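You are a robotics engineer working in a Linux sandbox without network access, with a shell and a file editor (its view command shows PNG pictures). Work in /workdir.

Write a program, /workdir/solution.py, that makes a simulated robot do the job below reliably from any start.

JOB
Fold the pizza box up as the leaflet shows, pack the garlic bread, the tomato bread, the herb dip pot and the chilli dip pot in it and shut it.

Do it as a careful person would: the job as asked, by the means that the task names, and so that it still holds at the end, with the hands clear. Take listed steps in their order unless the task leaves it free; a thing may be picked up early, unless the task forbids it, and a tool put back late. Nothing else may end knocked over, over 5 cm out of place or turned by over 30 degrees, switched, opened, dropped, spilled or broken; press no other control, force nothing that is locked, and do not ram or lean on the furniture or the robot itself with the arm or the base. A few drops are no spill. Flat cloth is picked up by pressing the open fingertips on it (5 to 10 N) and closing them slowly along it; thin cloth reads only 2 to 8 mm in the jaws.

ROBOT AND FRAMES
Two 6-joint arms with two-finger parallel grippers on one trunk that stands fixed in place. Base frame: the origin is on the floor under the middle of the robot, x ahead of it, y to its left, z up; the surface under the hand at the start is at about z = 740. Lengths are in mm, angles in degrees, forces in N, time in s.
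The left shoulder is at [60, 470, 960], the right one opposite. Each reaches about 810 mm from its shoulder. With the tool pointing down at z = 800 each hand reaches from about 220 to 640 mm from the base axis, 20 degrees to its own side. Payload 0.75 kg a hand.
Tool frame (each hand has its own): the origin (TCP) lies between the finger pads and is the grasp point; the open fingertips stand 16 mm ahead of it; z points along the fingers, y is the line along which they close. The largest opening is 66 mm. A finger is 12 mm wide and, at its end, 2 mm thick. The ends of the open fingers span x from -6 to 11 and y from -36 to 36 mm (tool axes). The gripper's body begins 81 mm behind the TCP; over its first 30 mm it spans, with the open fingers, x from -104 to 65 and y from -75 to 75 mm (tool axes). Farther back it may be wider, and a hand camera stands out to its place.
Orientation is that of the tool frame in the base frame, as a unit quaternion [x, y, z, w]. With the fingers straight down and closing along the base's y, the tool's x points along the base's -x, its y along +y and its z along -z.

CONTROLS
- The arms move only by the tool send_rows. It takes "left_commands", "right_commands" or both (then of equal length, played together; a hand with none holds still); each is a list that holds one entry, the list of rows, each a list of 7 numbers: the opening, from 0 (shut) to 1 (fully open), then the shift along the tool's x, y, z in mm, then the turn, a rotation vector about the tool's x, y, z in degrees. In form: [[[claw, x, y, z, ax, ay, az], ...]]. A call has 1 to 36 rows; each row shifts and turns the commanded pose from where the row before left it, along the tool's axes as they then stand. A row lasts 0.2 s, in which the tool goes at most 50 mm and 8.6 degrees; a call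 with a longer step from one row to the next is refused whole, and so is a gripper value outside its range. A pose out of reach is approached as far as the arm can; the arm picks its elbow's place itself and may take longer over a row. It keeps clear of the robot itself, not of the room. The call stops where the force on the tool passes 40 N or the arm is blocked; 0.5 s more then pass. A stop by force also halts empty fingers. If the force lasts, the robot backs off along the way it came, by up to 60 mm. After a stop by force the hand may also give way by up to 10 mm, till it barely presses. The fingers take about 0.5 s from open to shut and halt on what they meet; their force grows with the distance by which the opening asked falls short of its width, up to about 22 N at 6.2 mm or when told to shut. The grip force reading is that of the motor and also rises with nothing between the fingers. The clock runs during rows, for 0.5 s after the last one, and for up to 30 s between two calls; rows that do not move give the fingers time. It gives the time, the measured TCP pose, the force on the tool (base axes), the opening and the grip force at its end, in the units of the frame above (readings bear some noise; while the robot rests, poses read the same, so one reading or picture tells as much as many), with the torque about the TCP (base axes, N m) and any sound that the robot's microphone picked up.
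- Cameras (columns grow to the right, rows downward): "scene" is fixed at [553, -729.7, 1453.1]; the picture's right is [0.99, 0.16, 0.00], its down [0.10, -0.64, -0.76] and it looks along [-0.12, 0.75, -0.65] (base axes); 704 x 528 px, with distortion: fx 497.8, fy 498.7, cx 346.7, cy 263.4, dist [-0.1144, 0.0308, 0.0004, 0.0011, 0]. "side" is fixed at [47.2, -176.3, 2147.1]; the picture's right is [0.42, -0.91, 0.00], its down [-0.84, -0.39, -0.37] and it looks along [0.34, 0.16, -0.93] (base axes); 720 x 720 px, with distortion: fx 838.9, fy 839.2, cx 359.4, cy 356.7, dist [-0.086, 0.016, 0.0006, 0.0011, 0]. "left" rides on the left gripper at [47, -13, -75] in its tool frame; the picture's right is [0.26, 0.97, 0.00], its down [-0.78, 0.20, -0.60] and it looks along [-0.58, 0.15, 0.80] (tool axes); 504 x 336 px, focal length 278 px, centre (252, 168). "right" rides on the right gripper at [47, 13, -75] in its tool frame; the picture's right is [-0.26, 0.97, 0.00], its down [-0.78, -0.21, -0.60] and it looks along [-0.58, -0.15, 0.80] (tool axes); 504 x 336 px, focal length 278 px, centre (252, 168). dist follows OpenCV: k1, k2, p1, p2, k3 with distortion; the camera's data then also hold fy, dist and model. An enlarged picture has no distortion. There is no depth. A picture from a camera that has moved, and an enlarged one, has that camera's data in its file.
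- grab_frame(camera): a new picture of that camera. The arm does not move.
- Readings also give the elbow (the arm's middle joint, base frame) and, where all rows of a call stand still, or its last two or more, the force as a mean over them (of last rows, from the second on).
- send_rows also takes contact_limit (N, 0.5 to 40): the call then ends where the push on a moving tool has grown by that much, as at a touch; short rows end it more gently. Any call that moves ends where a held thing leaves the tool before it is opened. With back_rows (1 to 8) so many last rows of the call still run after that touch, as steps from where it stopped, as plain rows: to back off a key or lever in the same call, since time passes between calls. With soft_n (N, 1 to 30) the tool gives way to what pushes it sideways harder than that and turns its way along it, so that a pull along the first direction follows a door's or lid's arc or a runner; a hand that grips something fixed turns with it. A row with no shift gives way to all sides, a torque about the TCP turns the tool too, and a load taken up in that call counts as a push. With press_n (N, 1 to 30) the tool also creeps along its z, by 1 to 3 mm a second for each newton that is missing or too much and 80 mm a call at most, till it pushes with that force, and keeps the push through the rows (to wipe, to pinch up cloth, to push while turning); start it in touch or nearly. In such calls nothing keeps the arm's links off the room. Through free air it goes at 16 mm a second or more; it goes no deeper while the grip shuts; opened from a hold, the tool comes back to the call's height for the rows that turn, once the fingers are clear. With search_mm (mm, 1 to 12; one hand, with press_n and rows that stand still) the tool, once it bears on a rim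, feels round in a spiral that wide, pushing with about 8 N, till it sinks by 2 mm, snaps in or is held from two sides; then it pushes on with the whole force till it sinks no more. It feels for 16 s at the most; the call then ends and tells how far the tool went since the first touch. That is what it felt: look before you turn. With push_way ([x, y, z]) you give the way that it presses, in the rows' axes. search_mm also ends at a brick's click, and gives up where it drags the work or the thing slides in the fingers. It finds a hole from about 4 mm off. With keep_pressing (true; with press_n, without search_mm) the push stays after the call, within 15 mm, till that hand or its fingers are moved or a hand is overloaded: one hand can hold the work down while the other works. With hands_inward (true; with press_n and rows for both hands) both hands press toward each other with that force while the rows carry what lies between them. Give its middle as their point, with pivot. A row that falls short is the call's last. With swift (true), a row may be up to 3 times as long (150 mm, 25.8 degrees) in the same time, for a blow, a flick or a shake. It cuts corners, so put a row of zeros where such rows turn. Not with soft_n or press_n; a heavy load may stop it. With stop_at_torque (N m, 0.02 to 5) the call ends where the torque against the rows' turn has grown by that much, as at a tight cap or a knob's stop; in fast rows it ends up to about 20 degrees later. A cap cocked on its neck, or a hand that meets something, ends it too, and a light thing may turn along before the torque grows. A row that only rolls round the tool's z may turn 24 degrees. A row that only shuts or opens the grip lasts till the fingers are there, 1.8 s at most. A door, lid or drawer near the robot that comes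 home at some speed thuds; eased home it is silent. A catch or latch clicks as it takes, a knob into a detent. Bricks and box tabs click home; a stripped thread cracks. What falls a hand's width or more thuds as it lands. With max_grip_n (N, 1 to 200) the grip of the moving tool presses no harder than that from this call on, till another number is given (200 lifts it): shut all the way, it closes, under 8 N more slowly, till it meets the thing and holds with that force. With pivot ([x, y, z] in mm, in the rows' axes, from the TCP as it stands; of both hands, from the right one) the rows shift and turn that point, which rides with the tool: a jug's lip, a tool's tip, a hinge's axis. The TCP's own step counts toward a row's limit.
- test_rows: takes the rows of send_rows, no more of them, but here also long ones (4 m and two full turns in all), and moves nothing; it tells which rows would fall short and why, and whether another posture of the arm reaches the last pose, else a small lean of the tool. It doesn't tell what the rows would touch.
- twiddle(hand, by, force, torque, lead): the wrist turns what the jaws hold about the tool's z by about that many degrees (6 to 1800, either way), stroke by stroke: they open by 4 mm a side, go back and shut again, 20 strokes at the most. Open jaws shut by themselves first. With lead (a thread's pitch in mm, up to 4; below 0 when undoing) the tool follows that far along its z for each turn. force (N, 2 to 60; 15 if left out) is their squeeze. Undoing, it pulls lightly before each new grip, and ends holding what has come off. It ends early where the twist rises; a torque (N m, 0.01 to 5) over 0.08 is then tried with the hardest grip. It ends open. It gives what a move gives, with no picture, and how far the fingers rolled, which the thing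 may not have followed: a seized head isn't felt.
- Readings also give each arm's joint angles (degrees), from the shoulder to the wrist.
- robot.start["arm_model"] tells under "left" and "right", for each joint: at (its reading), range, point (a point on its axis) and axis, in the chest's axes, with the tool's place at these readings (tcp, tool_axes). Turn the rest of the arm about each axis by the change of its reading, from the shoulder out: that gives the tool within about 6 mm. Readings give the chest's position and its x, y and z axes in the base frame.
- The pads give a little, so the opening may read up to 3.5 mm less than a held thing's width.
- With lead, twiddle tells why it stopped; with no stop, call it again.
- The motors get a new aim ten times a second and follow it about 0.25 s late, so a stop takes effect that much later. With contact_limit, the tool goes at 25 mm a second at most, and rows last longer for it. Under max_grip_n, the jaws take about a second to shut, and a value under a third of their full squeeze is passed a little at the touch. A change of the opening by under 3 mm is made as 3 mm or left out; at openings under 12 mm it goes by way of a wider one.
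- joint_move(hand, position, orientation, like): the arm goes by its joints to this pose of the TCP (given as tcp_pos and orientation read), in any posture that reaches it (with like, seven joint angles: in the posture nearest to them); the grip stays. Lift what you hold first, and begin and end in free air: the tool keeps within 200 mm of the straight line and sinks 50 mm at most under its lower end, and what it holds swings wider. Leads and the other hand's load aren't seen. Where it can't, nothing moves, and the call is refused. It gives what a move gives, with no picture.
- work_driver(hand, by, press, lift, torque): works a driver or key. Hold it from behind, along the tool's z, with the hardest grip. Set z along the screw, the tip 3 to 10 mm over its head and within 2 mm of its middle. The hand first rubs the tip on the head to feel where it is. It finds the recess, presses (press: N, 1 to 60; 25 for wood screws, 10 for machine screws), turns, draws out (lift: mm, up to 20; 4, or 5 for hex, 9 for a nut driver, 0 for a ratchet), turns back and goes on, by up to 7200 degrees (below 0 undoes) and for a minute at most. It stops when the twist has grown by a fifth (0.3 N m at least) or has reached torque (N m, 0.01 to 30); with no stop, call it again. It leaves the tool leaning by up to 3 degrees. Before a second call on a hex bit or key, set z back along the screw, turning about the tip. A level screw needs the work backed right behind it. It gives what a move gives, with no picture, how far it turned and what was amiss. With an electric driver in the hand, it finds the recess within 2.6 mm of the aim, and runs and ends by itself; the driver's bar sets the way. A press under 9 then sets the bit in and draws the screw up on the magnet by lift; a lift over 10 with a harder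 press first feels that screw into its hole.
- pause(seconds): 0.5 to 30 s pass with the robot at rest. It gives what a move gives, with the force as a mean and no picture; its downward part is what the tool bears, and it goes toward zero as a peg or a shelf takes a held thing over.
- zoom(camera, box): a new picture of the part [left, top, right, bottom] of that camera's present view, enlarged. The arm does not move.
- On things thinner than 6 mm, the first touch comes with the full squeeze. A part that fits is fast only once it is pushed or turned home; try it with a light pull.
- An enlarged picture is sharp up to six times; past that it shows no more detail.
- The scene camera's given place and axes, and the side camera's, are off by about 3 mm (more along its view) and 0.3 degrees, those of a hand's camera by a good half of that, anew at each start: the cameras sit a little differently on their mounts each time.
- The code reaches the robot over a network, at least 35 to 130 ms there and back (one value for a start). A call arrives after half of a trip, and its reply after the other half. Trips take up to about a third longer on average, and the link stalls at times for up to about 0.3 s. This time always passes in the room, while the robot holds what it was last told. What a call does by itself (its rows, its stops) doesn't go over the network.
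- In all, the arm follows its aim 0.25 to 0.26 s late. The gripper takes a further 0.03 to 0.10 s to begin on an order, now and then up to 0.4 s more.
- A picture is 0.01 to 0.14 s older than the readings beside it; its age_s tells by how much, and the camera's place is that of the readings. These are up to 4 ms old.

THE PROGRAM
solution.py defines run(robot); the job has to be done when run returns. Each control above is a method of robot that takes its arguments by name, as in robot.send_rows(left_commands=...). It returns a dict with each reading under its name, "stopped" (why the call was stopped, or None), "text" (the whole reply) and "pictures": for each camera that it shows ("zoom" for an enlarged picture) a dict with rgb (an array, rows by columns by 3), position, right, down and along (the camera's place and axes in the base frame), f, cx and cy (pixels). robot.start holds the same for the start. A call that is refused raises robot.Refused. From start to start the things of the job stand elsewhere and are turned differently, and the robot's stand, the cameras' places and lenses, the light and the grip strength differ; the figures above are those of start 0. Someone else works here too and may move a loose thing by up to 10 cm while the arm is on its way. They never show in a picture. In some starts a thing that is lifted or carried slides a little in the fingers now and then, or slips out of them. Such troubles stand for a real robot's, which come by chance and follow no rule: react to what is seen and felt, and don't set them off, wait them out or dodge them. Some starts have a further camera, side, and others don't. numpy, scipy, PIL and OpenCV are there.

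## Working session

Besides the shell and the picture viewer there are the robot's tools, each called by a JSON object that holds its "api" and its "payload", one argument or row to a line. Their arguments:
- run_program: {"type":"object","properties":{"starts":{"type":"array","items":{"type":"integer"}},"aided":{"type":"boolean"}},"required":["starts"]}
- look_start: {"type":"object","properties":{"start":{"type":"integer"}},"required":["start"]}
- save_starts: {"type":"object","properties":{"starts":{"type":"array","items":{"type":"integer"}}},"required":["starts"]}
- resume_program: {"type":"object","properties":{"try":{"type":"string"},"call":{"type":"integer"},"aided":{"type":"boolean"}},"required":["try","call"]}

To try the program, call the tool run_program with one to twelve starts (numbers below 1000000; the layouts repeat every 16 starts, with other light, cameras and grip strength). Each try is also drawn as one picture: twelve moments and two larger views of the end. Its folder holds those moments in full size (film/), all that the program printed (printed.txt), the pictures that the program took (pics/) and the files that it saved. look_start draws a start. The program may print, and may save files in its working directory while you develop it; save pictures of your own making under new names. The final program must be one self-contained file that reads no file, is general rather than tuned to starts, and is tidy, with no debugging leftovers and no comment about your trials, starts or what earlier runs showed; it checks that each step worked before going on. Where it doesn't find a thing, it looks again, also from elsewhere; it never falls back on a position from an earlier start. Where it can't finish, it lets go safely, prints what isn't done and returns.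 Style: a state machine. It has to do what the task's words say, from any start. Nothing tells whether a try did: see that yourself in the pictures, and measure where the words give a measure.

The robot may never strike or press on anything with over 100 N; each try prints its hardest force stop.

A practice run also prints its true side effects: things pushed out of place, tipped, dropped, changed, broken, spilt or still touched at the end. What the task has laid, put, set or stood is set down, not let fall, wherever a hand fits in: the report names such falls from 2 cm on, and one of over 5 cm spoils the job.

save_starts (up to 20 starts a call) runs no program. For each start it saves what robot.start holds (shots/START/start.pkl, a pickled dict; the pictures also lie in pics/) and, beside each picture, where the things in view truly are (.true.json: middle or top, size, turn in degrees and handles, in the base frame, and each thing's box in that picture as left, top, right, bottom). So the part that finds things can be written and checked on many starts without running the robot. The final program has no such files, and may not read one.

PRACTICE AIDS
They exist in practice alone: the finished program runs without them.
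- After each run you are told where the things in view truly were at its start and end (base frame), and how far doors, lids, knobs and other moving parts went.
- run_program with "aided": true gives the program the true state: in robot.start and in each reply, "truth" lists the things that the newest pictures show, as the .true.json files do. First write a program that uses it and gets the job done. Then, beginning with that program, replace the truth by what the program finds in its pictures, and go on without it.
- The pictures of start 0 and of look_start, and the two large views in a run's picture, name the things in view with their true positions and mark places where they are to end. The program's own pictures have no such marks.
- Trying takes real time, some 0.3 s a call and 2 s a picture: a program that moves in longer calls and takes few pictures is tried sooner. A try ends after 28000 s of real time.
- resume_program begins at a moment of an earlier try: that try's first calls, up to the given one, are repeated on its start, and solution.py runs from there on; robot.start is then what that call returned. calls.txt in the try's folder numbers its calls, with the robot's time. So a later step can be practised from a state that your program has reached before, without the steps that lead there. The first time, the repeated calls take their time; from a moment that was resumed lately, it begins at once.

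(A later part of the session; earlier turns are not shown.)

```bash
cd /workdir && sed -n 120,200p dev/dev.py; sed -n 81,104p runs/102_start3/log.txt | cut -c1-200; sed -n 117,150p runs/110_start174/log.txt | cut -c1-200
```

```text
    except Exception as e: print(e)
    DEV['troubles'] += 1
    if DEV['troubles'] > DEV['max_trouble']: raise _Halt
_run = run
def run(robot):
    DEV['robot'] = robot
    if DEV.get('auto') and robot.start['time_s'] < 1: DEV['resume'] = None
    if DEV['resume']: Job.__init__ = lambda self, robot: None
    try: _run(robot)
    except _Halt: print('HALT')
    except Exception: print(traceback.format_exc()); raise
== lock_front @314 t=709 real=476
  look 316 l 1.00/27 [380.2 109.5   0.4] err [1.2 3.5 0.4] 
320 rolled [379. 106.   0.] nW 89 fW 87 nFE 90 fFE 90 nBE 90 fBE 89 FW 90 WT 24 IW 128 | p[-3.7 89.1 17.1] d[-3.7  4.  -2.3] w32.2 F[-3.  1.  5.]
323 squeezed [378. 108.   0.] nW 90 fW 88 nFE 90 fFE 90 nBE 90 fBE 89 FW 90 WT 60 IW 119 | p[-3.8 96.1 16.8] d[-3.8  2.6 -2.2] w8.0 F[-7.  7.  4.]
   posture right 6 0
  STOP 331 send_rows right hand out of reach, approached as far as the arm can: row 9 (row 9: the arm would meet the robot's body; short by 6.0 mm and 1.0 degrees)
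While locking the inner wall: right hand out of reach, approached as far as the arm can: row 9 (row 9: the arm would meet the robot's body; short by 6.0 mm and 1.0 degrees)
   at call < _logged < play < move < press_tabs_home < lock_front
  snap 335 trouble [382. 105.   0.] tip 1 fW 88 FW 90 WT 60 IW 119 BW -0
  look 348 * 0.97/717 [403.5 101.7   8.6] err [ 1.5  1.7 -0.4] FW 52 WT 24/34 IW 82/72
== lock_front @348 t=781 real=531
slide [403.5 101.7   8.6] to [375. 110.   0.]
  look 350 l 0.98/53 [405.  100.    8.9] err [ 3.   0.  -0.1] WT 25/34 IW 83/72
  look 354 r 0.91/40 [402.9 101.6   8.7] err [ 0.9  1.6 -0.3] WT 25/34 IW 83/72
  look 362 l 0.97/148 [375.4 109.3   2.5] err [ 2.4  2.3 -0.5] WT 24/34 IW 82/72
  look 367 l 0.96/26 [374.8 109.7   2.3] err [ 1.8  2.7 -0.7] WT 24/34 IW 82/72
371 rolled [375. 104.   2.] nW 89 fW 87 nFE 90 fFE 90 nBE 90 fBE 89 FW 4 WT 90 IW 81 | p[  1.9 113.7  12.7] d[ 1.9 28.6 -6.7] w32.5 F[-4.  9.  5.]
374 squeezed [382.  99.   1.] nW 89 fW 87 nFE 90 fFE 90 nBE 90 fBE 89 WT 127 IW -29 | p[  7.1 132.8  12.1] d[ 7.1 39.3 -6.9] w2.4 F[-8. 26.  7.]
377 squeezed [386.  97.   0.] nW 89 fW 87 nFE 90 fFE 90 nBE 90 fBE 89 FW 6 WT 96 IW -8 | p[  4.9 134.7  10.3] d[ 4.9 41.2 -8.7] w2.8 F[-9. 28.  6.]
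380 squeezed [390.  97.   0.] nW 89 fW 87 nFE 90 fFE 90 nBE 90 fBE 89 FW 9 WT 89 IW -2 | p[  5.3 134.6  11. ] d[ 5.3 41.1 -8. ] w3.1 F[-9. 26.  6.]
While locking the inner wall: the inner wall has not gone in
   at squeeze_front < roll_front < lock_front
  snap 382 trouble [390.  97.   0.] tip 0 fW 87 FW 9 WT 89 IW -2 BW 0
  look 396 * 0.98/640 [385.4  88.5  -2.6] err [ 1.4  2.5 -0.6] FW 24 WT 40 IW 40/9
== raise_lid @441 t=981 real=776
  look 445 r 1.00/35 [384.6  75.7   1.7] err [ 1.6 -2.3  0.7] 
   w 59.2 47.3 47.3
  look 461 r 0.94/210 [384.9  74.7   1.6] err [ 1.9 -4.3  0.6] flap 21
== raise_lid @461 t=1021 real=811
slide [384.9  74.7   1.6] to [375. 125.   0.]
  look 465 l 0.96/24 [384.2  75.1   1.6] err [ 1.2 -3.9  0.6] 
   pinch the front wall 8.5
  look 472 l 0.99/139 [374.3 126.7   0.3] err [ 1.3 -3.3  0.3] 
  look 476 r 1.00/42 [374.5 126.8   0. ] err [ 1.5 -2.2  0. ] 
   pinch the flap 2.0
  snap 487 lid up [372. 128.  -1.] tip 0 fW 89 FW 89 WT 90 IW 89 BW 10
  STOP 488 send_rows stopped in row 1 (right hand): the held thing left the tool; the commanded pose is now the measured one
While raising back wall and lid: stopped in row 1 (right hand): the held thing left the tool; the commanded pose is now the measured one
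   at call < _logged < play < grip < pinch < lift_lid < raise_lid
  snap 492 trouble [372. 128.  -1.] tip 0 fW 89 FW 89 WT 90 IW 89 BW 14
  look 506 * 0.95/703 [372.4 129.7  -0.2] err [ 1.4 -3.3  0.8] BW 15/15 lid 2/3 flap 0/-2
== raise_lid @506 t=1102 real=874
While raising back wall and lid: there is no place for the box that suits the next move
   at arrange < prepare < pry < raise_lid
  snap 508 trouble [371. 133.  -1.] tip 0 FW 89 WT 90 IW 89 flap -2
  look 515 * 0.96/704 [372.6 129.9  -0.2] err [ 1.6 -3.1  0.8] 
== raise_lid @515 t=1119 real=884
While raising back wall and lid: there is no place for the box that suits the next move
   at arrange < prepare < pry < raise_lid
  snap 517 trouble [371. 133.  -1.] tip 0 FW 89 WT 90 IW 89 flap -2
  look 524 * 0.97/719 [372.4 129.9  -0.2] err [ 1.4 -3.1  0.8] 
== raise_lid @524 t=1136 real=896
While raising back wall and lid: there is no place for the box that suits the next move
   at arrange < prepare < pry < raise_lid
  snap 526 trouble [371. 133.  -1.] tip 0 FW 89 WT 90 IW 89 flap -2
HALT
```

{"api": "resume_program", "payload": {
  "try": "102_start3",
  "call": 348,
  "aided": true
}}

```text
start 3: the program ran to its end; ended at 1181 s after 200 calls; force stops 2, the hardest at 42 N; side effects: pizza lid is still touched; picture: runs/111_start3/film.png
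truly, at the start (base frame, mm): pizza box middle [485.0, 182.0, 741.0], turned -176.0 degrees; garlic bread middle [350.0, 481.0, 750.0], turned -114.0 degrees; pizza box inside top [486.0, 181.0, 743.0], turned -176.0 degrees; tomato bread middle [637.0, 473.0, 750.0], turned -93.0 degrees; herb dip pot middle [395.0, -296.0, 751.0], turned -83.0 degrees; chilli dip pot middle [642.0, -185.0, 751.0], turned -112.0 degrees; pizza box right lid wing middle [396.0, -64.0, 741.0], turned to 0.0 degrees (shut 90.0, open 0.0); pizza box right back ear middle [378.0, 54.0, 741.0], turned to 0.0 degrees (shut 90.0, open 0.0); pizza box lid middle [502.0, -54.0, 741.0], turned to 0.0 degrees (shut 90.0, open 0.0); pizza box lid flap middle [509.0, -164.0, 741.0], turned to 0.0 degrees (shut 90.0, open 0.0); pizza box back wall middle [494.0, 62.0, 741.0], turned to -0.0 degrees (shut 90.0, open 0.0); pizza box right front ear middle [362.0, 296.0, 741.0], turned to -0.0 degrees (shut 90.0, open 0.0); pizza box right side middle [370.0, 174.0, 741.0], turned to 0.0 degrees (shut 90.0, open 0.0); pizza box left lid wing middle [607.0, -49.0, 741.0], turned to 0.0 degrees (shut 90.0, open 0.0); pizza box front wall middle [477.0, 303.0, 741.0], turned to -0.0 degrees (shut 90.0, open 0.0); pizza box wall top middle [475.0, 330.0, 741.0], turned to -0.0 degrees (shut 90.0, open 0.0)
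truly, at the end (base frame, mm): pizza box middle [382.0, 134.0, 743.0], turned -179.0 degrees; garlic bread middle [350.0, 481.0, 750.0], turned -114.0 degrees; pizza box inside top [382.0, 132.0, 744.0], turned -179.0 degrees; tomato bread middle [637.0, 473.0, 750.0], turned -93.0 degrees; herb dip pot middle [395.0, -296.0, 751.0], turned -83.0 degrees; chilli dip pot middle [642.0, -185.0, 751.0], turned -112.0 degrees; pizza box back wall middle [383.0, 13.0, 741.0], turned to 0.6 degrees (shut 90.0, open 0.0); pizza box left back ear middle [448.0, 41.0, 766.0], turned to 89.2 degrees (shut 90.0, open 0.0); pizza box right back ear middle [318.0, 39.0, 766.0], turned to 89.4 degrees (shut 90.0, open 0.0); pizza box lid middle [385.0, -103.0, 741.0], turned to 0.1 degrees (shut 90.0, open 0.0); pizza box left lid wing middle [491.0, -104.0, 742.0], turned to 0.7 degrees (shut 90.0, open 0.0); pizza box right lid wing middle [279.0, -107.0, 742.0], turned to 1.0 degrees (shut 90.0, open 0.0); pizza box left side middle [473.0, 135.0, 767.0], turned to 89.2 degrees (shut 90.0, open 0.0); pizza box right side middle [290.0, 132.0, 767.0], turned to 89.4 degrees (shut 90.0, open 0.0); pizza box lid flap middle [386.0, -211.0, 751.0], turned to 28.7 degrees (shut 90.0, open 0.0); pump barrel middle [405.0, -382.0, 794.0], turned -90.0 degrees
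truly, parts that move: pizza box right lid wing turns from 90 (shut) to 0 (open) degrees: 0 at the start, 0 to 1.4 on the way, 1 at the end; pizza box right back ear turns from 90 (shut) to 0 (open) degrees: 0 at the start, -45.7 to 153.7 on the way, 89.4 at the end; pizza box lid turns from 90 (shut) to 0 (open) degrees: 0 at the start, -1.6 to 4.5 on the way, 0.1 at the end; pizza box lid flap turns from 90 (shut) to 0 (open) degrees: 0 at the start, -25.3 to 58.8 on the way, 28.7 at the end; pizza box back wall turns from 90 (shut) to 0 (open) degrees: -0 at the start, -0.3 to 85.3 on the way, 0.6 at the end; pizza box right front ear turns from 90 (shut) to 0 (open) degrees: -0 at the start, -45.7 to 154 on the way, 89.6 at the end; pizza box right side turns from 90 (shut) to 0 (open) degrees: 0 at the start, 0 to 151 on the way, 89.4 at the end; pizza box left lid wing turns from 90 (shut) to 0 (open) degrees: 0 at the start, 0 to 0.7 on the way, 0.7 at the end
While locking the inner wall: right hand out of reach, approached as far as the arm can: row 6 (row 6: the arm would meet the robot's body; short by 21.0 mm and 3.0 degrees)
While locking the inner wall: stopped in row 7 (left hand): the force on the tool passed its limit at 42 N (the readings are from after the stop); the commanded pose is now the measured one
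While raising back wall and lid: stopped in row 6 (left hand): the force on the tool passed its limit at 40 N (the readings are from after the stop); the commanded pose is now the measured one
HALT
```

```bash
cd /workdir && cat runs/111_start3/log.txt | cut -c1-220
```

```text
resume 102_start3 348
== lock_front @348 t=781 real=0
slide [403.5 101.7   8.6] to [375. 110.   0.]
  look 350 l 0.98/53 [405.5  99.9   8.8] err [ 3.5 -0.1 -0.2] WT 25/34 IW 83/72
  look 354 r 0.91/42 [403.  101.6   8.7] err [ 1.   1.6 -0.3] WT 25/34 IW 83/72
  look 362 l 0.96/130 [373.9 109.    2.1] err [1.9 3.  0.1] WT 24/34 IW 82/72
  look 367 l 1.00/46 [373.4 109.5   2.4] err [1.4 2.5 0.4] WT 24/34 IW 82/72
371 rolled [372. 107.   2.] nW 89 fW 89 nFE 90 fFE 90 nBE 90 fBE 89 FW 89 WT 46 IW 112 | p[-4.6 93.5 16.5] d[-4.6  8.4 -2.9] w32.2 F[-2.  1.  3.]
374 squeezed [372. 107.   2.] nW 90 fW 89 nFE 90 fFE 90 nBE 90 fBE 89 FW 90 WT 60 IW 119 | p[-4.2 95.9 17.9] d[-4.2  2.4 -1.1] w8.0 F[-6.  6.  3.]
   posture right 6 0
  STOP 382 send_rows right hand out of reach, approached as far as the arm can: row 6 (row 6: the arm would meet the robot's body; short by 21.0 mm and 3.0 degrees)
While locking the inner wall: right hand out of reach, approached as far as the arm can: row 6 (row 6: the arm would meet the robot's body; short by 21.0 mm and 3.0 degrees)
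   at call < _logged < play < move < press_tabs_home < lock_front
  snap 386 trouble [376. 105.   2.] tip 0 fW 89 FW 90 WT 60 IW 120 BW -0
  look 399 * 0.97/633 [385.  105.1   1.4] err [ 1.   2.1 -0.6] FW 52 WT 42/34 IW 66/72
== lock_front @399 t=890 real=70
  look 403 l 0.72/49 [386.1 107.1   1.5] err [ 2.1  3.1 -0.5] WT 40/34 IW 65/72
407 rolled [384. 104.   2.] nW 89 fW 89 nFE 90 fFE 90 nBE 90 fBE 89 FW 89 WT 48 IW 114 | p[-5.2 94.2 13.9] d[-5.2  9.1 -5.5] w31.8 F[-3.  1.  3.]
410 squeezed [384. 104.   1.] nW 90 fW 89 nFE 90 fFE 90 nBE 90 fBE 89 FW 90 WT 60 IW 119 | p[-5.1 95.1 16.3] d[-5.1  1.6 -2.7] w8.0 F[-7.  6.  3.]
   posture right 6 0
420 pressed [389. 101.   1.] tip 1 nW 90 fW 89 nFE 90 fFE 90 nBE 90 fBE 89 FW 90 WT 60 IW 119 | p[-79.5 102.3  62. ] d[0.5 0.3 4. ] w0.0 F[ 1.  2. 30.]
422 dragged [389. 101.   1.] nW 90 fW 89 nFE 90 fFE 90 nBE 90 fBE 89 FW 90 WT 80 IW 101 | p[-0.7 92.1 14.1] d[-0.7 -1.4  2.1] w8.4 F[ 0.  1. 27.]
424 opened [389. 101.   1.] nW 90 fW 89 nFE 90 fFE 90 nBE 90 fBE 89 FW 90 WT 82 IW 97 | p[-79.3 100.7  59.6] d[ 0.7 -1.3  1.6] w0.0 F[-1.  1. 32.]
433 pressed [390. 100.   1.] tip 1 nW 90 fW 89 nFE 90 fFE 90 nBE 90 fBE 89 FW 90 WT 83 IW 97 | p[-82.  106.4  58.6] d[-2.  -0.6  0.6] w0.0 F[ 1.  1. 30.]
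  STOP 434 send_rows stopped in row 7 (left hand): the force on the tool passed its limit at 42 N 
While locking the inner wall: stopped in row 7 (left hand): the force on the tool passed its limit at 42 N (the readings are from after the stop); the commanded pose is now the measured one
   at call < _logged < play < move < press_tabs_home < lock_front
  snap 438 trouble [390. 100.   1.] tip 0 fW 89 FW 90 WT 84 IW 97 BW -0
  look 451 * 0.97/678 [390.9 101.2   1.3] err [0.9 2.2 0.3] FW 88 WT 59/82 IW 130
== lock_front @451 t=986 real=137
slide [390.9 101.2   1.3] to [387. 140.   0.]
  look 453 l 0.98/54 [390.1 101.2   1.1] err [0.1 2.2 0.1] 
   pinch the front wall 8.4
  look 461 l 0.97/137 [390.6 139.4   0.7] err [ 1.6  2.4 -0.3] 
  look 463 l 0.97/90 [390.2 139.9   0.7] err [ 1.2  2.9 -0.3] 
   miss [ 0.8 -0.  -0.2] F [ 2.  -1.2 27.6]
== raise_lid @467 t=1023 real=155
   posture right 9 0
  look 471 r 1.00/32 [389.2 139.6   0.8] err [ 0.2  2.6 -0.2] 
   w 60.2 44.4 44.4
  look 487 r 0.97/225 [389.9 140.3   0.7] err [ 1.9  2.3 -0.3] flap 32
== raise_lid @487 t=1062 real=184
  look 489 r 1.00/44 [390.1 141.1   0.8] err [ 2.1  3.1 -0.2] 
   pinch the flap 1.8
  snap 499 lid up [386. 135.   0.] tip 0 fW 89 FW 89 WT 89 IW 90 BW 85 lid 4 flap -25
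   pinch the flap 2.1
  STOP 506 send_rows stopped in row 6 (left hand): the force on the tool passed its limit at 40 N 
While raising back wall and lid: stopped in row 6 (left hand): the force on the tool passed its limit at 40 N (the readings are from after the stop); the commanded pose is now the measured one
   at call < _logged < play < move < leave < lift_lid < raise_lid
  snap 510 trouble [385. 136.   1.] tip 1 fW 89 BW 1 lid -0 fWg 1 flap 28
  look 524 * 0.92/600 [386.6 139.1   0.8] err [ 1.6  3.1 -0.2] BW 2/0 lid -2/-1 flap 29/28
== raise_lid @524 t=1132 real=232
  look 528 r 1.00/43 [386.5 139.2   0.7] err [ 1.5  3.2 -0.3] 
   pinch the flap 1.8
  snap 539 lid up [382. 133.   0.] tip 0 fW 89 FW 89 WT 89 IW 90 BW 85 lid 4 flap -25
   pinch the flap 2.1
  look 548 r 0.95/211 [383.2 135.9   0.6] err [ 1.2  1.9 -0.4] tip 0/1 flap 31/29
== fold_wings @548 t=1181 real=265
HALT
```

{"api": "resume_program", "payload": {
  "try": "110_start174",
  "call": 506,
  "aided": true
}}

```text
start 174: the program ran to its end; ended at 1192 s after 44 calls; force stops 0; side effects: pizza lid is still touched; picture: runs/112_start174/film.png
truly, at the start (base frame, mm): pizza box middle [455.0, 100.0, 741.0], turned 163.0 degrees; garlic bread middle [469.0, 411.0, 750.0], turned -103.0 degrees; pizza box inside top [454.0, 99.0, 743.0], turned 163.0 degrees; tomato bread middle [616.0, 493.0, 750.0], turned -100.0 degrees; herb dip pot middle [501.0, -279.0, 751.0], turned -78.0 degrees; chilli dip pot middle [679.0, -256.0, 751.0], turned -104.0 degrees; pizza box lid middle [386.0, -126.0, 741.0], turned to 0.0 degrees (shut 90.0, open 0.0); pizza box right lid wing middle [283.0, -98.0, 741.0], turned to 0.0 degrees (shut 90.0, open 0.0); pizza box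 back wall middle [419.0, -15.0, 741.0], turned to -0.0 degrees (shut 90.0, open 0.0); pizza box right back ear middle [309.0, 19.0, 741.0], turned to 0.0 degrees (shut 90.0, open 0.0); pizza box lid flap middle [353.0, -232.0, 741.0], turned to 0.0 degrees (shut 90.0, open 0.0); pizza box left lid wing middle [486.0, -160.0, 741.0], turned to 0.0 degrees (shut 90.0, open 0.0); pizza box right front ear middle [380.0, 251.0, 741.0], turned to -0.0 degrees (shut 90.0, open 0.0); pizza box inner wall middle [506.0, 268.0, 741.0], turned to 0.0 degrees (shut 90.0, open 0.0); pizza box wall top middle [498.0, 242.0, 741.0], turned to -0.0 degrees (shut 90.0, open 0.0); pizza box front wall middle [490.0, 216.0, 741.0], turned to -0.0 degrees (shut 90.0, open 0.0)
truly, at the end (base frame, mm): pizza box middle [370.0, 130.0, 742.0], turned 180.0 degrees; garlic bread middle [469.0, 411.0, 750.0], turned -103.0 degrees; pizza box inside top [370.0, 129.0, 744.0], turned 180.0 degrees; tomato bread middle [616.0, 493.0, 750.0], turned -100.0 degrees; herb dip pot middle [501.0, -279.0, 751.0], turned -78.0 degrees; chilli dip pot middle [679.0, -256.0, 751.0], turned -104.0 degrees; pizza box back wall middle [369.0, 10.0, 742.0], turned to -0.0 degrees (shut 90.0, open 0.0); pizza box left back ear middle [434.0, 36.0, 766.0], turned to 89.1 degrees (shut 90.0, open 0.0); pizza box right back ear middle [305.0, 38.0, 766.0], turned to 89.6 degrees (shut 90.0, open 0.0); pizza box lid middle [368.0, -106.0, 741.0], turned to 0.4 degrees (shut 90.0, open 0.0); pizza box left lid wing middle [474.0, -110.0, 742.0], turned to 0.4 degrees (shut 90.0, open 0.0); pizza box right lid wing middle [262.0, -108.0, 742.0], turned to 0.4 degrees (shut 90.0, open 0.0); pizza box left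 side middle [462.0, 130.0, 766.0], turned to 89.3 degrees (shut 90.0, open 0.0); pizza box right side middle [279.0, 131.0, 766.0], turned to 89.5 degrees (shut 90.0, open 0.0); pizza box lid flap middle [367.0, -214.0, 752.0], turned to 31.8 degrees (shut 90.0, open 0.0); pump barrel middle [405.0, -382.0, 794.0], turned -90.0 degrees
truly, parts that move: pizza box lid turns from 90 (shut) to 0 (open) degrees: 0 at the start, -0.3 to 11.3 on the way, 0.4 at the end; pizza box right lid wing turns from 90 (shut) to 0 (open) degrees: 0 at the start, 0 to 0.5 on the way, 0.4 at the end; pizza box back wall turns from 90 (shut) to 0 (open) degrees: -0 at the start, -0.5 to 82.9 on the way, -0 at the end; pizza box right back ear turns from 90 (shut) to 0 (open) degrees: 0 at the start, -36.6 to 153.2 on the way, 89.6 at the end; pizza box lid flap turns from 90 (shut) to 0 (open) degrees: 0 at the start, -25.4 to 58.1 on the way, 31.8 at the end; pizza box left lid wing turns from 90 (shut) to 0 (open) degrees: 0 at the start, 0 to 0.5 on the way, 0.4 at the end; pizza box right front ear turns from 90 (shut) to 0 (open) degrees: -0 at the start, -36.6 to 151.7 on the way, 89.6 at the end; pizza box inner wall turns from 90 (shut) to 0 (open) degrees: 0 at the start, -4.9 to 106.4 on the way, 88.8 at the end
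HALT
```

```bash
cd /workdir && cat src/e_arm.py
```

```text
# ---------------------------------------------------------------------- arms

OPEN = 66.0
TIP = vec(3, 0, 14)
NO_PUSH = np.zeros(3)
# A station: place, axes, opening, push, and the longest step and the fewest rows on the way there.
At = namedtuple("At", "p R gap push step rows", defaults=(None, None, None, None, None, 1))
FINGER_EDGES = np.array([
    [(7.2, -33.5, 18.53), (-3.77, -33.5, 19.04), Y], [(8.81, 33.5, 14.93), (-1.34, 33.5, 14.91), -Y],
    [(-3.94, -33.6, 16.75), (-9.79, -35, -5.29), Y], [(-1.85, 33.6, 13.43), (-8.19, 35, -6.59), -Y],
    [(5.89, -35.5, 21.54), (11.73, -42, -1.56), X], [(9.28, 34, 13.21), (16.03, 38, -11.88), X]])
# The hand as balls (place from the fingertips, radius): first the shut fingers, then the body.
HAND_BALLS = np.array([(0, s * y, z, r) for s in (1, -1) for y, z, r in ((2, -4, 5), (4, -20, 9), (7, -42, 15), (9, -68, 22))]
                      + [(2, -55, -104, 24), (2, 0, -104, 25), (2, 55, -104, 24), (47, 0, -100, 27),
                         (-50, 0, -135, 27), (-97, 0, -135, 29), (0, 0, -150, 35), (0, 0, -205, 40)], float)
FINGERS = 8
RADII = np.r_[HAND_BALLS[:, 3], [36] * 5]


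class Arm:
    """One arm. Its poses are those of the point midway between the fingertips, as they truly stand."""

    def __init__(self, rig, name):
        self.rig, self.name = rig, name
        self.side = 1 if name == "left" else -1
        self.shoulder = vec(*rig.reading["chest position"]) + rig.reading["arm_model"][name]["point"][1]
        self.error = np.zeros(len(ERROR_SPREAD))
        self.mount = np.zeros(3)
        self.aim = self.lead = self.joints()
        self.sent = self.read_pose()
        self.heading, self.trim = np.zeros(6), np.zeros(6)
        self.gap, self.push = OPEN, NO_PUSH

    def read(self, what):
        return np.array(self.rig.reading[f"{self.name}_{what}"], float)

    def width(self):
        return float(self.read("gripper_width"))

    def read_pose(self):
        return self.read("tcp_pos"), Rotation.from_quat(self.read("orientation")).as_matrix()

    def joints(self):
        rough = np.radians(np.delete(self.read("joint angles"), 2)) * MIRROR[self.name]
        fine = inverse(self.shoulder, *self.read_pose(), rough)
        return fine if fine is not None and np.abs(fine - rough).max() < 0.02 else rough

    def pose_at(self, q):
        p, R = forward(self.shoulder, q, self.error)
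        return p + R @ TIP, R

    def pose(self):
        return self.pose_at(self.joints())

    def aimed(self):
        return self.pose_at(self.aim)

    def balls(self, q, gap):
        """The middles of the balls that stand for hand and forearm."""
        elbow, wrist, tcp, R, _ = links(self.shoulder, q, self.error)
        hand = HAND_BALLS[:, :3] + TIP
        hand[:FINGERS, 1] += np.sign(hand[:FINGERS, 1]) * gap / 2
        return np.r_[tcp + hand @ R.T, wrist + np.outer([0.2, 0.4, 0.6, 0.8, 1], elbow - wrist)]

    def solve(self, p, R, like=None, rounds=3):
        """The joint readings at which the fingertips stand at a pose, or None if there are none."""
        offsets = np.radians(self.error[:6])
        q = vec(0, 0, 0, 0, 1, 0) if like is None else like
        tcp, flange = p - R @ TIP, R @ from_rotvec(self.error[18:]).T
        for i in range(rounds):
            tcp = tcp + p - self.pose_at(q)[0] if i else tcp
            q = inverse(self.shoulder, tcp, flange, q + offsets)
            if q is None:
                return None
            q = q - offsets
        return q if np.all(q > LOW + 0.03) and np.all(q < HIGH - 0.03) else None

    def command_for(self, q, push=NO_PUSH):
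        """The pose to ask for so that the joints come to q in spite of weight and friction."""
        give = give_way(self.shoulder, q, push)
        lead = q + give
        self.heading = np.where(np.abs(lead - self.lead) > 2e-4, np.sign(lead - self.lead), self.heading)
        self.heading[1:3] = np.where(np.abs(give) > 0.003, np.sign(give), self.heading)[1:3]
        self.aim, self.lead, self.push = q, lead, push
        sag, friction = sag_and_friction(self.shoulder, q)
        return forward(self.shoulder, lead - sag + friction * self.heading + self.trim)

    def rows_to(self, q, gap, push):
        p, R = self.command_for(q, push)
        p0, R0 = self.sent
        w = rotvec(R0.T @ R)
        n = int(max(np.linalg.norm(p - p0) / 49, np.linalg.norm(w) / 8.5)) + 1
        self.sent, self.gap = (p, R), gap
        return [[float(np.clip(gap / OPEN, 0, 1)), *((R0 @ from_rotvec(w * i / n)).T @ (p - p0) / n).tolist(),
                 *(w / n).tolist()] for i in range(n)]

    def line(self, way, step=25, start=None):
        """Joint readings, openings and pushes along straight lines through a list of stations."""
        (q, gap, push), path = start or (self.aim, self.gap, self.push), []
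        p0, R0 = self.pose_at(q)
        for station in way:
            p, R, end_gap, end_push = (old if new is None else new for old, new in zip((p0, R0, gap, push), station))
            w = rotvec(R0.T @ R)
            n = int(max(np.linalg.norm(p - p0) / (station.step or step), np.linalg.norm(w) / 6,
                        np.linalg.norm(end_push - push) / 8, station.rows - 1)) + 1
            for t in np.arange(1, n + 1) / n:
                q = self.solve(p0 + t * (p - p0), R0 @ from_rotvec(t * w), q)
                if q is None:
                    raise Trouble(f"the {self.name} arm cannot reach {np.round(p)}")
                path.append((q, gap + t * (end_gap - gap), push + t * (end_push - push)))
            p0, R0, gap, push = p, R, end_gap, end_push
        return path

    def sweep(self, start, q, gap, pace=1.0):
        """The same along a straight line in the joints."""
        poses = [self.pose_at(start + t * (q - start)) for t in np.linspace(0, 1, 9)]
        length = sum(max(np.linalg.norm(b[0] - a[0]) / 36, np.linalg.norm(rotvec(a[1].T @ b[1])) / 7)
                     for a, b in zip(poses, poses[1:]))
        n = int(length / pace) + 2
        return [(start + t * (q - start), gap, NO_PUSH) for t in np.arange(1, n + 1) / n]

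    def move(self, *way, step=25, **options):
        self.rig.play({self: self.line(way, step)}, **options)

    def grip(self, gap, rows=1, **options):
        self.rig.play({self: [(self.aim, gap, self.push)] * rows}, **options)

    def leave(self, gap=None, up=60, **options):
        """Stops pushing, sets the opening and goes straight up."""
        self.move(At(gap=gap, push=NO_PUSH, rows=3), At(self.aimed()[0] + up * Z), **options)

    def settle(self, within=0.8):
        """Takes out what is left between the aim and the readings. The hand must be free."""
        for _ in range(3):
            miss = self.aim - self.joints()
            if np.linalg.norm(self.pose()[0] - self.aimed()[0]) < within:
                break
            matters = np.abs(miss) > np.radians([0.04, 0.04, 0.06, 0.12, 0.12, 0.5])
            self.heading = np.where(matters, np.sign(miss), self.heading)
            self.trim = np.clip(self.trim + 0.8 * miss * matters, -0.012, 0.012)
            self.grip(self.gap)

    def is_astray(self):
        """Whether a free hand stands somewhere else than it was sent."""
        (p, R), (aim, aimed_axes) = self.pose(), self.aimed()
        return np.linalg.norm(p - aim) > 15 or np.linalg.norm(rotvec(R @ aimed_axes.T)) > 3.5

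    def resync(self):
        """After a stop the commanded pose is not known: sets it anew where the hand stands."""
        self.aim = self.lead = self.joints()
        self.heading, self.trim = np.zeros(6), np.zeros(6)
        self.sent = p, R = self.command_for(self.aim)
        try:
            self.rig.call("joint_move", hand=self.name, position=p.tolist(),
                          orientation=Rotation.from_matrix(R).as_quat().tolist(),
                          like=np.insert(np.degrees(self.aim * MIRROR[self.name]), 2, 0).tolist())
        except self.rig.robot.Refused:
            self.sent = self.read_pose()

    def shot(self):
        """A picture from the hand's camera, with the camera's place in the tool's frame, and the joints."""
        view = View(self.rig.call("grab_frame", camera=self.name)["pictures"][self.name])
        p, R = self.read_pose()
        view.doubt = vec(0.4, 0.4, 1.2)
        return view.placed(R.T @ (view.p - p), R.T @ view.R), self.joints()

    def in_room(self, view, q):
        p, R = forward(self.shoulder, q, self.error)
        return view.placed(p + R @ (view.p + self.mount), R @ view.R)

    def view(self):
        return self.in_room(*self.shot())

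    def find_mount(self, views):
        """Measures where the camera sits from the outline of the open fingers in its pictures."""
        mirror = vec(1, self.side, 1)
        t = np.linspace(0.12, 0.88, 10)[:, None]
        P = np.concatenate([a + t * (b - a) for a, b, _ in FINGER_EDGES]) * mirror
        along = np.repeat([unit(b - a) for a, b, _ in FINGER_EDGES], len(t), 0) * mirror
        out = np.repeat(FINGER_EDGES[:, 2], len(t), 0) * mirror
        bright = np.percentile([v.rgb.max(-1) for v in views], 70, axis=0).astype(np.float32)
        dark = -cv2.GaussianBlur(bright, (0, 0), 0.7)
        view = views[0].placed(np.mean([v.p for v in views], 0), views[0].R)
        x = np.zeros(3)
        for reach in (18, 10, 5, 3):
            q, n = view.placed(view.p + x, view.R).normals(P, along, out)
            offset, found = steepest(*falls(dark, np.zeros(dark.shape), q, n, reach), 15)
            hits = q + offset[:, None] * n
            for _ in range(4):
                r, J = jacobian(lambda x: ((view.placed(view.p + x, view.R).project(P) - hits) * n).sum(1), x)
                w = found / (1 + (4 * r / reach)**2)
                x = x - np.linalg.solve(J.T @ (J * w[:, None]) + 0.05 * np.eye(3), J.T @ (w * r))
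        self.mount = x

    def calibrate(self, shots, blank):
        """Fits the arm's build errors to pictures of the flat blank. Returns how many pictures agree."""
        self.find_mount([view for view, _ in shots])
        for reaches, spread in (((45, 32, 22, 14, 8, 5, 3), (12, 5)), ((20, 12, 6, 3), (8, 2.5)), ((6, 3, 3), (6, 1.5))):
            sightings = []
            for view, q in shots:
                tcp, R = forward(self.shoulder, q, self.error)
                x, information, count = fit_camera(self.in_room(view, q), blank, tcp, reaches, spread)
                if count > 28:
                    doubt = np.linalg.inv(information + 1e-4 * np.eye(6)) + np.diag(np.repeat([0.35, 0.1], 3)**2)
                    weight = np.linalg.cholesky(np.linalg.inv(doubt)).T
                    sightings.append((q, tcp + x[:3], from_rotvec(x[3:]) @ R, weight))
            if not sightings:
                return 0

            def misfit(e):
                poses = [forward(self.shoulder, q, e) for q, *_ in sightings]
                return np.concatenate([weight @ np.r_[p - tcp, rotvec(R @ seen.T)]
                                       for (p, R), (_, tcp, seen, weight) in zip(poses, sightings)] + [e / ERROR_SPREAD])

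            fit = least_squares(misfit, self.error, loss="soft_l1", max_nfev=25)
            self.error = fit.x
        misses = np.linalg.norm(fit.fun[:6 * len(sightings)].reshape(-1, 6), axis=1)
        DEBUG(self.name, "calib", misses, self.error, self.mount)
        return int((misses < 5).sum())


def fit_camera(view, box, about, reaches, spread):
    """Shifts and turns a camera about a point till the box's outline fits its picture.

    Returns the correction, its information matrix and how many edge points fit."""
    x, prior = np.zeros(6), np.diag(1 / np.repeat(spread, 3)**2)
    for reach in reaches:
        seen = view.moved(x, about)
        edges = box.edges(seen)
        offset, found = find_edges(seen, edges, reach)
        found &= edges.outer
        P, n, hits = edges.P[found], edges.n[found], (edges.q + offset[:, None] * edges.n)[found]
        for _ in range(4):
            r, J = jacobian(lambda x: ((view.moved(x, about).project(P) - hits) * n).sum(1), x)
            w = 1 / (1 + (6 * r / reach)**2)**2 / (0.17 * reach)**2
            information = J.T @ (J * w[:, None])
            x = x - np.linalg.solve(information + prior, J.T @ (w * r) + prior @ x)
    return x, information, int((np.abs(r) < 0.8).sum())


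class Rig:
    """The robot: its newest readings and its two arms."""

    def __init__(self, robot):
        self.robot, self.reading = robot, robot.start
        self.clicks = 0
        self.left, self.right = self.arms = [Arm(self, name) for name in HANDS]

    def call(self, control, **arguments):
        reply = getattr(self.robot, control)(**arguments)
        if "left_tcp_pos" in reply:
            self.reading = reply
        lines = reply["text"].split("\n")
        self.clicks += sum(line.count("click") for line in lines if line.startswith("heard"))
        cut_short = reply.get("stopped") or "".join(line for line in lines if "out of reach" in line)
        if cut_short and control != "joint_move":
            for arm in self.arms:
                arm.gap = arm.gap if arm.gap == 0 else arm.width()
                arm.resync()
            raise Stopped(cut_short)
        return reply

    def wait(self, seconds):
        self.call("pause", seconds=seconds)

    def play(self, paths, **options):
        """Plays joint paths of one arm or both."""
        rows = {arm: [] for arm in paths}
        for i in range(max(map(len, paths.values()))):
            parts = {arm: arm.rows_to(*path[min(i, len(path) - 1)]) for arm, path in paths.items()}
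            for arm, part in parts.items():
                rows[arm] += part + [[part[-1][0]] + [0.0] * 6] * (max(map(len, parts.values())) - len(part))
        for i in range(0, max(map(len, rows.values())), 36):
            self.call("send_rows", **{f"{arm.name}_commands": [r[i:i + 36]] for arm, r in rows.items()}, **options)
```

```bash
cd /workdir && cat runs/112_start174/log.txt | cut -c1-200; sed -n 1,164p src/a_geom.py | grep -n "RADII\|BALLS\|FINGERS" ; grep -h "heard" runs/110_*/log.txt | cut -c1-120; ls runs/111_start3; sed -n '380,384p;420,436p' runs/111_start3/calls.txt | cut -c1-200
```

```text
resume 110_start174 506
== raise_lid @506 t=1102 real=0
   posture right 11 14
  look 510 r 1.00/36 [373.8 128.9  -0.3] err [ 1.8  0.9 -0.3] tip 6/15 BW 0/14
   w 53.4 41.5 41.5
  look 526 r 0.95/169 [373.  128.3  -0.1] err [ 1.  -3.7 -0.1] BW 15/14 lid 2/2 flap 24/24
== raise_lid @526 t=1140 real=22
  look 531 r 1.00/72 [372.5 128.3  -0. ] err [ 0.5 -3.7 -0. ] 
   pinch the flap 2.0
  snap 541 lid up [370. 130.  -1.] tip 0 fW 89 FW 89 WT 90 IW 89 BW 83 lid 6 flap -25
   pinch the flap 2.0
  look 550 r 0.98/186 [371.7 126.8  -0.3] err [ 1.7 -3.2 -0.3] tip 0/0 flap 34/32
== fold_wings @550 t=1192 real=53
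HALT
  >> 403 heard: click, click
  >> 427 heard: click, click
  >> 396 heard: click, click
  >> 434 heard: click, click
  >> 378 heard: click, click
  >> 354 heard: click, click
  >> 366 heard: click, click
  >> 403 heard: click, click
  >> 367 heard: click, click
  >> 396 heard: click, click
  >> 426 heard: click, click
  >> 418 heard: click, click
calls.txt
film
film.png
log.txt
look_0350.pkl
look_0354.pkl
look_0362.pkl
look_0367.pkl
look_0399.pkl
look_0403.pkl
look_0451.pkl
look_0453.pkl
look_0461.pkl
look_0463.pkl
look_0471.pkl
look_0487.pkl
look_0489.pkl
look_0524.pkl
look_0528.pkl
look_0548.pkl
pics
printed.txt
solution.py
state_348.pkl
state_399.pkl
state_451.pkl
state_467.pkl
state_487.pkl
state_524.pkl
state_548.pkl
380 853.9 s send_rows
381 854.7 s send_rows
382 856.5 s send_rows
383 857.2 s joint_move
384 858.0 s joint_move
420 934.6 s zoom
421 936.6 s send_rows
422 936.7 s zoom
423 939.4 s send_rows
424 939.5 s zoom
425 940.8 s send_rows
426 942.7 s send_rows
427 943.5 s send_rows
428 944.2 s send_rows
429 945.0 s send_rows
430 947.6 s send_rows
431 949.1 s send_rows
432 950.7 s send_rows
433 950.8 s zoom
434 952.7 s send_rows
435 953.4 s joint_move
436 954.2 s joint_move
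```

```bash
cd /workdir && cat src/a_geom.py && cat dev/dry.py
```

```text
"""Folds a pizza box from its blank, packs two breads and two dip pots in it and shuts it."""
import math
from collections import Counter, namedtuple
from contextlib import suppress
from itertools import product

import cv2
import numpy as np
from scipy.ndimage import distance_transform_edt, map_coordinates
from scipy.optimize import least_squares
from scipy.spatial.distance import cdist
from scipy.spatial.transform import Rotation

TABLE = 740.0
X, Y, Z = np.eye(3)
HANDS = ("left", "right")


class Trouble(Exception):
    """A move has not gone as planned."""


class Stopped(Trouble):
    """The robot has cut a move short."""


class NoRoom(Trouble):
    """A move cannot be made wherever the box is put."""


# ------------------------------------------------------------------ geometry

def vec(*a):
    return np.array(a, float)


def unit(v):
    v = np.asarray(v, float)
    return v / np.linalg.norm(v)


def sin(deg):
    return math.sin(math.radians(deg))


def cos(deg):
    return math.cos(math.radians(deg))


def cross(a, b):
    return vec(a[1] * b[2] - a[2] * b[1], a[2] * b[0] - a[0] * b[2], a[0] * b[1] - a[1] * b[0])


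def turn(axis, deg):
    return cv2.Rodrigues(unit(axis) * math.radians(deg))[0]


def rotvec(R):
    return np.degrees(Rotation.from_matrix(R).as_rotvec())


def from_rotvec(w):
    return cv2.Rodrigues(np.radians(w))[0]


def rx(a):
    c, s = math.cos(a), math.sin(a)
    return np.array([[1, 0, 0], [0, c, -s], [0, s, c]])


def ry(a):
    c, s = math.cos(a), math.sin(a)
    return np.array([[c, 0, s], [0, 1, 0], [-s, 0, c]])


def rz(a):
    c, s = math.cos(a), math.sin(a)
    return np.array([[c, -s, 0], [s, c, 0], [0, 0, 1]])


def axes(housing, lean=None):
    """The tool's axes with the fingers down and its motor housing toward a level direction.

    With `lean`, the wrist leans toward that vector by as many degrees as it is long."""
    R = np.column_stack([-housing, cross(Z, housing), -Z])
    if lean is not None and np.any(lean):
        R = turn(cross(Z, lean), np.linalg.norm(lean)) @ R
    return R


def jacobian(f, x, step=0.01):
    r = f(x)
    return r, np.column_stack([(f(x + step * e) - r) / step for e in np.eye(len(x))])


# ---------------------------------------------------------------- kinematics

MIRROR = {"left": vec(-1, 1, 1, -1, 1, -1), "right": np.ones(6)}
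LOW = np.radians([-175, -104, 2, -175, -105, -175])
HIGH = np.radians([175, 70, 178, 175, 126, 175])
UPPER, FORE, HAND = vec(60, 0, 300), 300.0, 199.8
FLANGE = np.array([[0, 0, 1], [0, 1, 0], [-1, 0, 0.0]])
ERROR_SPREAD = np.r_[1.5, 0.7, 0.7, 4, 2, 4, 5, 5, 3, 4, 2, 2, 1, 1, 1, 2, 2, 2, 0.2, 0.2, 0.2]
STIFFNESS = vec(2.0, 4.6, 4.0, 1.65, 2.2, 0.5)
NO_ERROR = np.zeros(len(ERROR_SPREAD))


def links(shoulder, q, e=NO_ERROR):
    """Elbow, wrist, TCP, tool axes and joint axes of an arm whose build is off by e."""
    q = q + np.radians(e[:6])
    r1 = rz(q[0])
    r2 = r1 @ ry(q[1])
    r3 = r2 @ ry(q[2] - math.pi / 2)
    r4 = r3 @ rx(q[3])
    r5 = r4 @ ry(q[4])
    r6 = r5 @ rx(q[5])
    elbow = shoulder + e[6:9] + r1[:, 0] * e[9] + r2 @ UPPER + r2[:, 2] * e[10]
    wrist = elbow + r3[:, 0] * (FORE + e[11]) + r4 @ e[12:15]
    R = r6 @ FLANGE
    tcp = wrist + R[:, 2] * HAND + R @ e[15:18]
    if e is not NO_ERROR:
        R = R @ from_rotvec(e[18:])
    return elbow, wrist, tcp, R, np.array([Z, r2[:, 1], r3[:, 1], r4[:, 0], r5[:, 1], r6[:, 0]])


def forward(shoulder, q, e=NO_ERROR):
    return links(shoulder, q, e)[2:4]


def inverse(shoulder, p, R, like):
    """The joint angles of a pose with the wrist set as in `like`, or None if it is out of reach."""
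    w = p - HAND * R[:, 2] - shoulder
    out = math.hypot(w[0], w[1])
    d, upper, bend = math.hypot(out, w[2]), np.linalg.norm(UPPER), math.atan2(UPPER[0], UPPER[2])
    if not 100 < d < upper + FORE - 0.1:
        return None
    q1 = math.atan2(w[1], w[0])
    q2 = math.atan2(out, w[2]) - math.acos((upper**2 + d * d - FORE**2) / (2 * upper * d)) - bend
    q3 = math.pi - math.acos((upper**2 + FORE**2 - d * d) / (2 * upper * FORE)) + bend
    M = (rz(q1) @ ry(q2 + q3 - math.pi / 2)).T @ R @ FLANGE.T
    q = vec(q1, q2, q3, math.atan2(M[1, 0], -M[2, 0]), math.acos(max(-1, min(1, M[0, 0]))),
            math.atan2(M[0, 1], M[0, 2]))
    if like[4] < 0:
        q[3:] = q[3] - math.copysign(math.pi, q[3]), -q[4], q[5] + math.pi
    q[5] += 2 * math.pi * round((like[5] - q[5]) / (2 * math.pi))
    return q


def give_way(shoulder, q, force):
    """How far each joint's aim has to lie beyond it for the fingertips to push with a force."""
    elbow, wrist, tcp, R, axes = links(shoulder, q)
    levers = (tcp + 16 * R[:, 2] - np.array([shoulder, shoulder, elbow, wrist, wrist, wrist])) / 1000
    return np.radians((np.cross(levers, force) * axes).sum(1) / STIFFNESS)


def sag_and_friction(shoulder, q):
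    """How far each joint gives way to the arm's weight, and half of its dead band."""
    elbow, wrist, tcp, R, axes = links(shoulder, q)
    arms = np.array([elbow - shoulder, wrist - elbow, tcp - wrist, 100 * R[:, 0]]) / 1000
    give = np.array([[0, 0, 0, 0], [3.35, 2.05, 0.88, 0], [0, 1.58, 0.65, 0],
                     [0, 0, 2.47, -0.91], [0, 0, 1.85, -1.07], [0, 0, 0, 0]])
    sag = (np.cross(give @ arms, -Z) * axes).sum(1)
    return np.radians(sag), np.radians([0.26, 0.13 + 0.51 * abs(sag[1]), 0.45, 0.17, 0.15, 0.3])

"""dry run of the planning from a saved state: dry.py run call [until]"""
import sys, os, glob, time
os.makedirs('/tmp/dry', exist_ok=True); os.chdir('/tmp/dry')
__name__ = 'devmod'
for f in sorted(glob.glob('/workdir/src/*.py')) + ['/workdir/dev/dev.py']: exec(compile(open(f).read(), f, 'exec'))
def print(*a, **k): builtins.print(*a)
DEV.update(resume=(sys.argv[1], int(sys.argv[2])), until=(sys.argv[3:] or [None])[0], max_trouble=0)
class Robot:
    class Refused(Exception): pass
    start = dict(time_s=0)
def call(self, control, **kw):
    self.n += 1
    if control == 'send_rows':
        for k, v in kw.items():
            if k.endswith('commands'):
                rows = np.array(v[0]); assert len(rows) <= 36 and np.linalg.norm(rows[:, 1:4], axis=1).max() <= 50 and np.linalg.norm(rows[:, 4:], axis=1).max() <= 8.6
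        self.reading['time_s'] += 0.2 * len(rows) + 0.5
    return dict(stopped=None, text='')
Rig.call = call
Arm.joints = lambda self: self.aim
def width(self):
    st = [f.name for f in traceback.extract_stack()]
    return self.gap if self.gap > 0 else 45 if 'pack' in st and 'slide_box' not in st else 60 if 'pry' in st else 8
Arm.width = width
Arm.read = lambda self, what: np.zeros(3)
def look(self, arm, leeway=4):
    self.rig.n += 1; self.box = self.box.folded({k: v[0] for k, v in self.unsure.items()}); self.unsure = {}
Worker.look = look
Job.find_thing = lambda self, *a: 0
_tabs = Folder.press_tabs_home
Folder.press_tabs_home = lambda self: _tabs(self) or self.unsure.update({"front wall": (88, 4), "wall top": (86, 4), "inner wall": (94, 6)})
DEBUG_TELL = DEBUG_SNAP = DEBUG_MISS = DEBUG_W = lambda *a: None
def DEBUG_STATE(job, state):
    print(f"== {state} @{job.rig.n} t={job.rig.reading['time_s']:.0f} cpu={time.time() - DEV['t0']:.0f}", job.box.state[:3])
    if state == DEV['until']: raise _Halt
if os.environ.get('EXTRA'): exec(open(os.environ['EXTRA']).read())
run(Robot())
```

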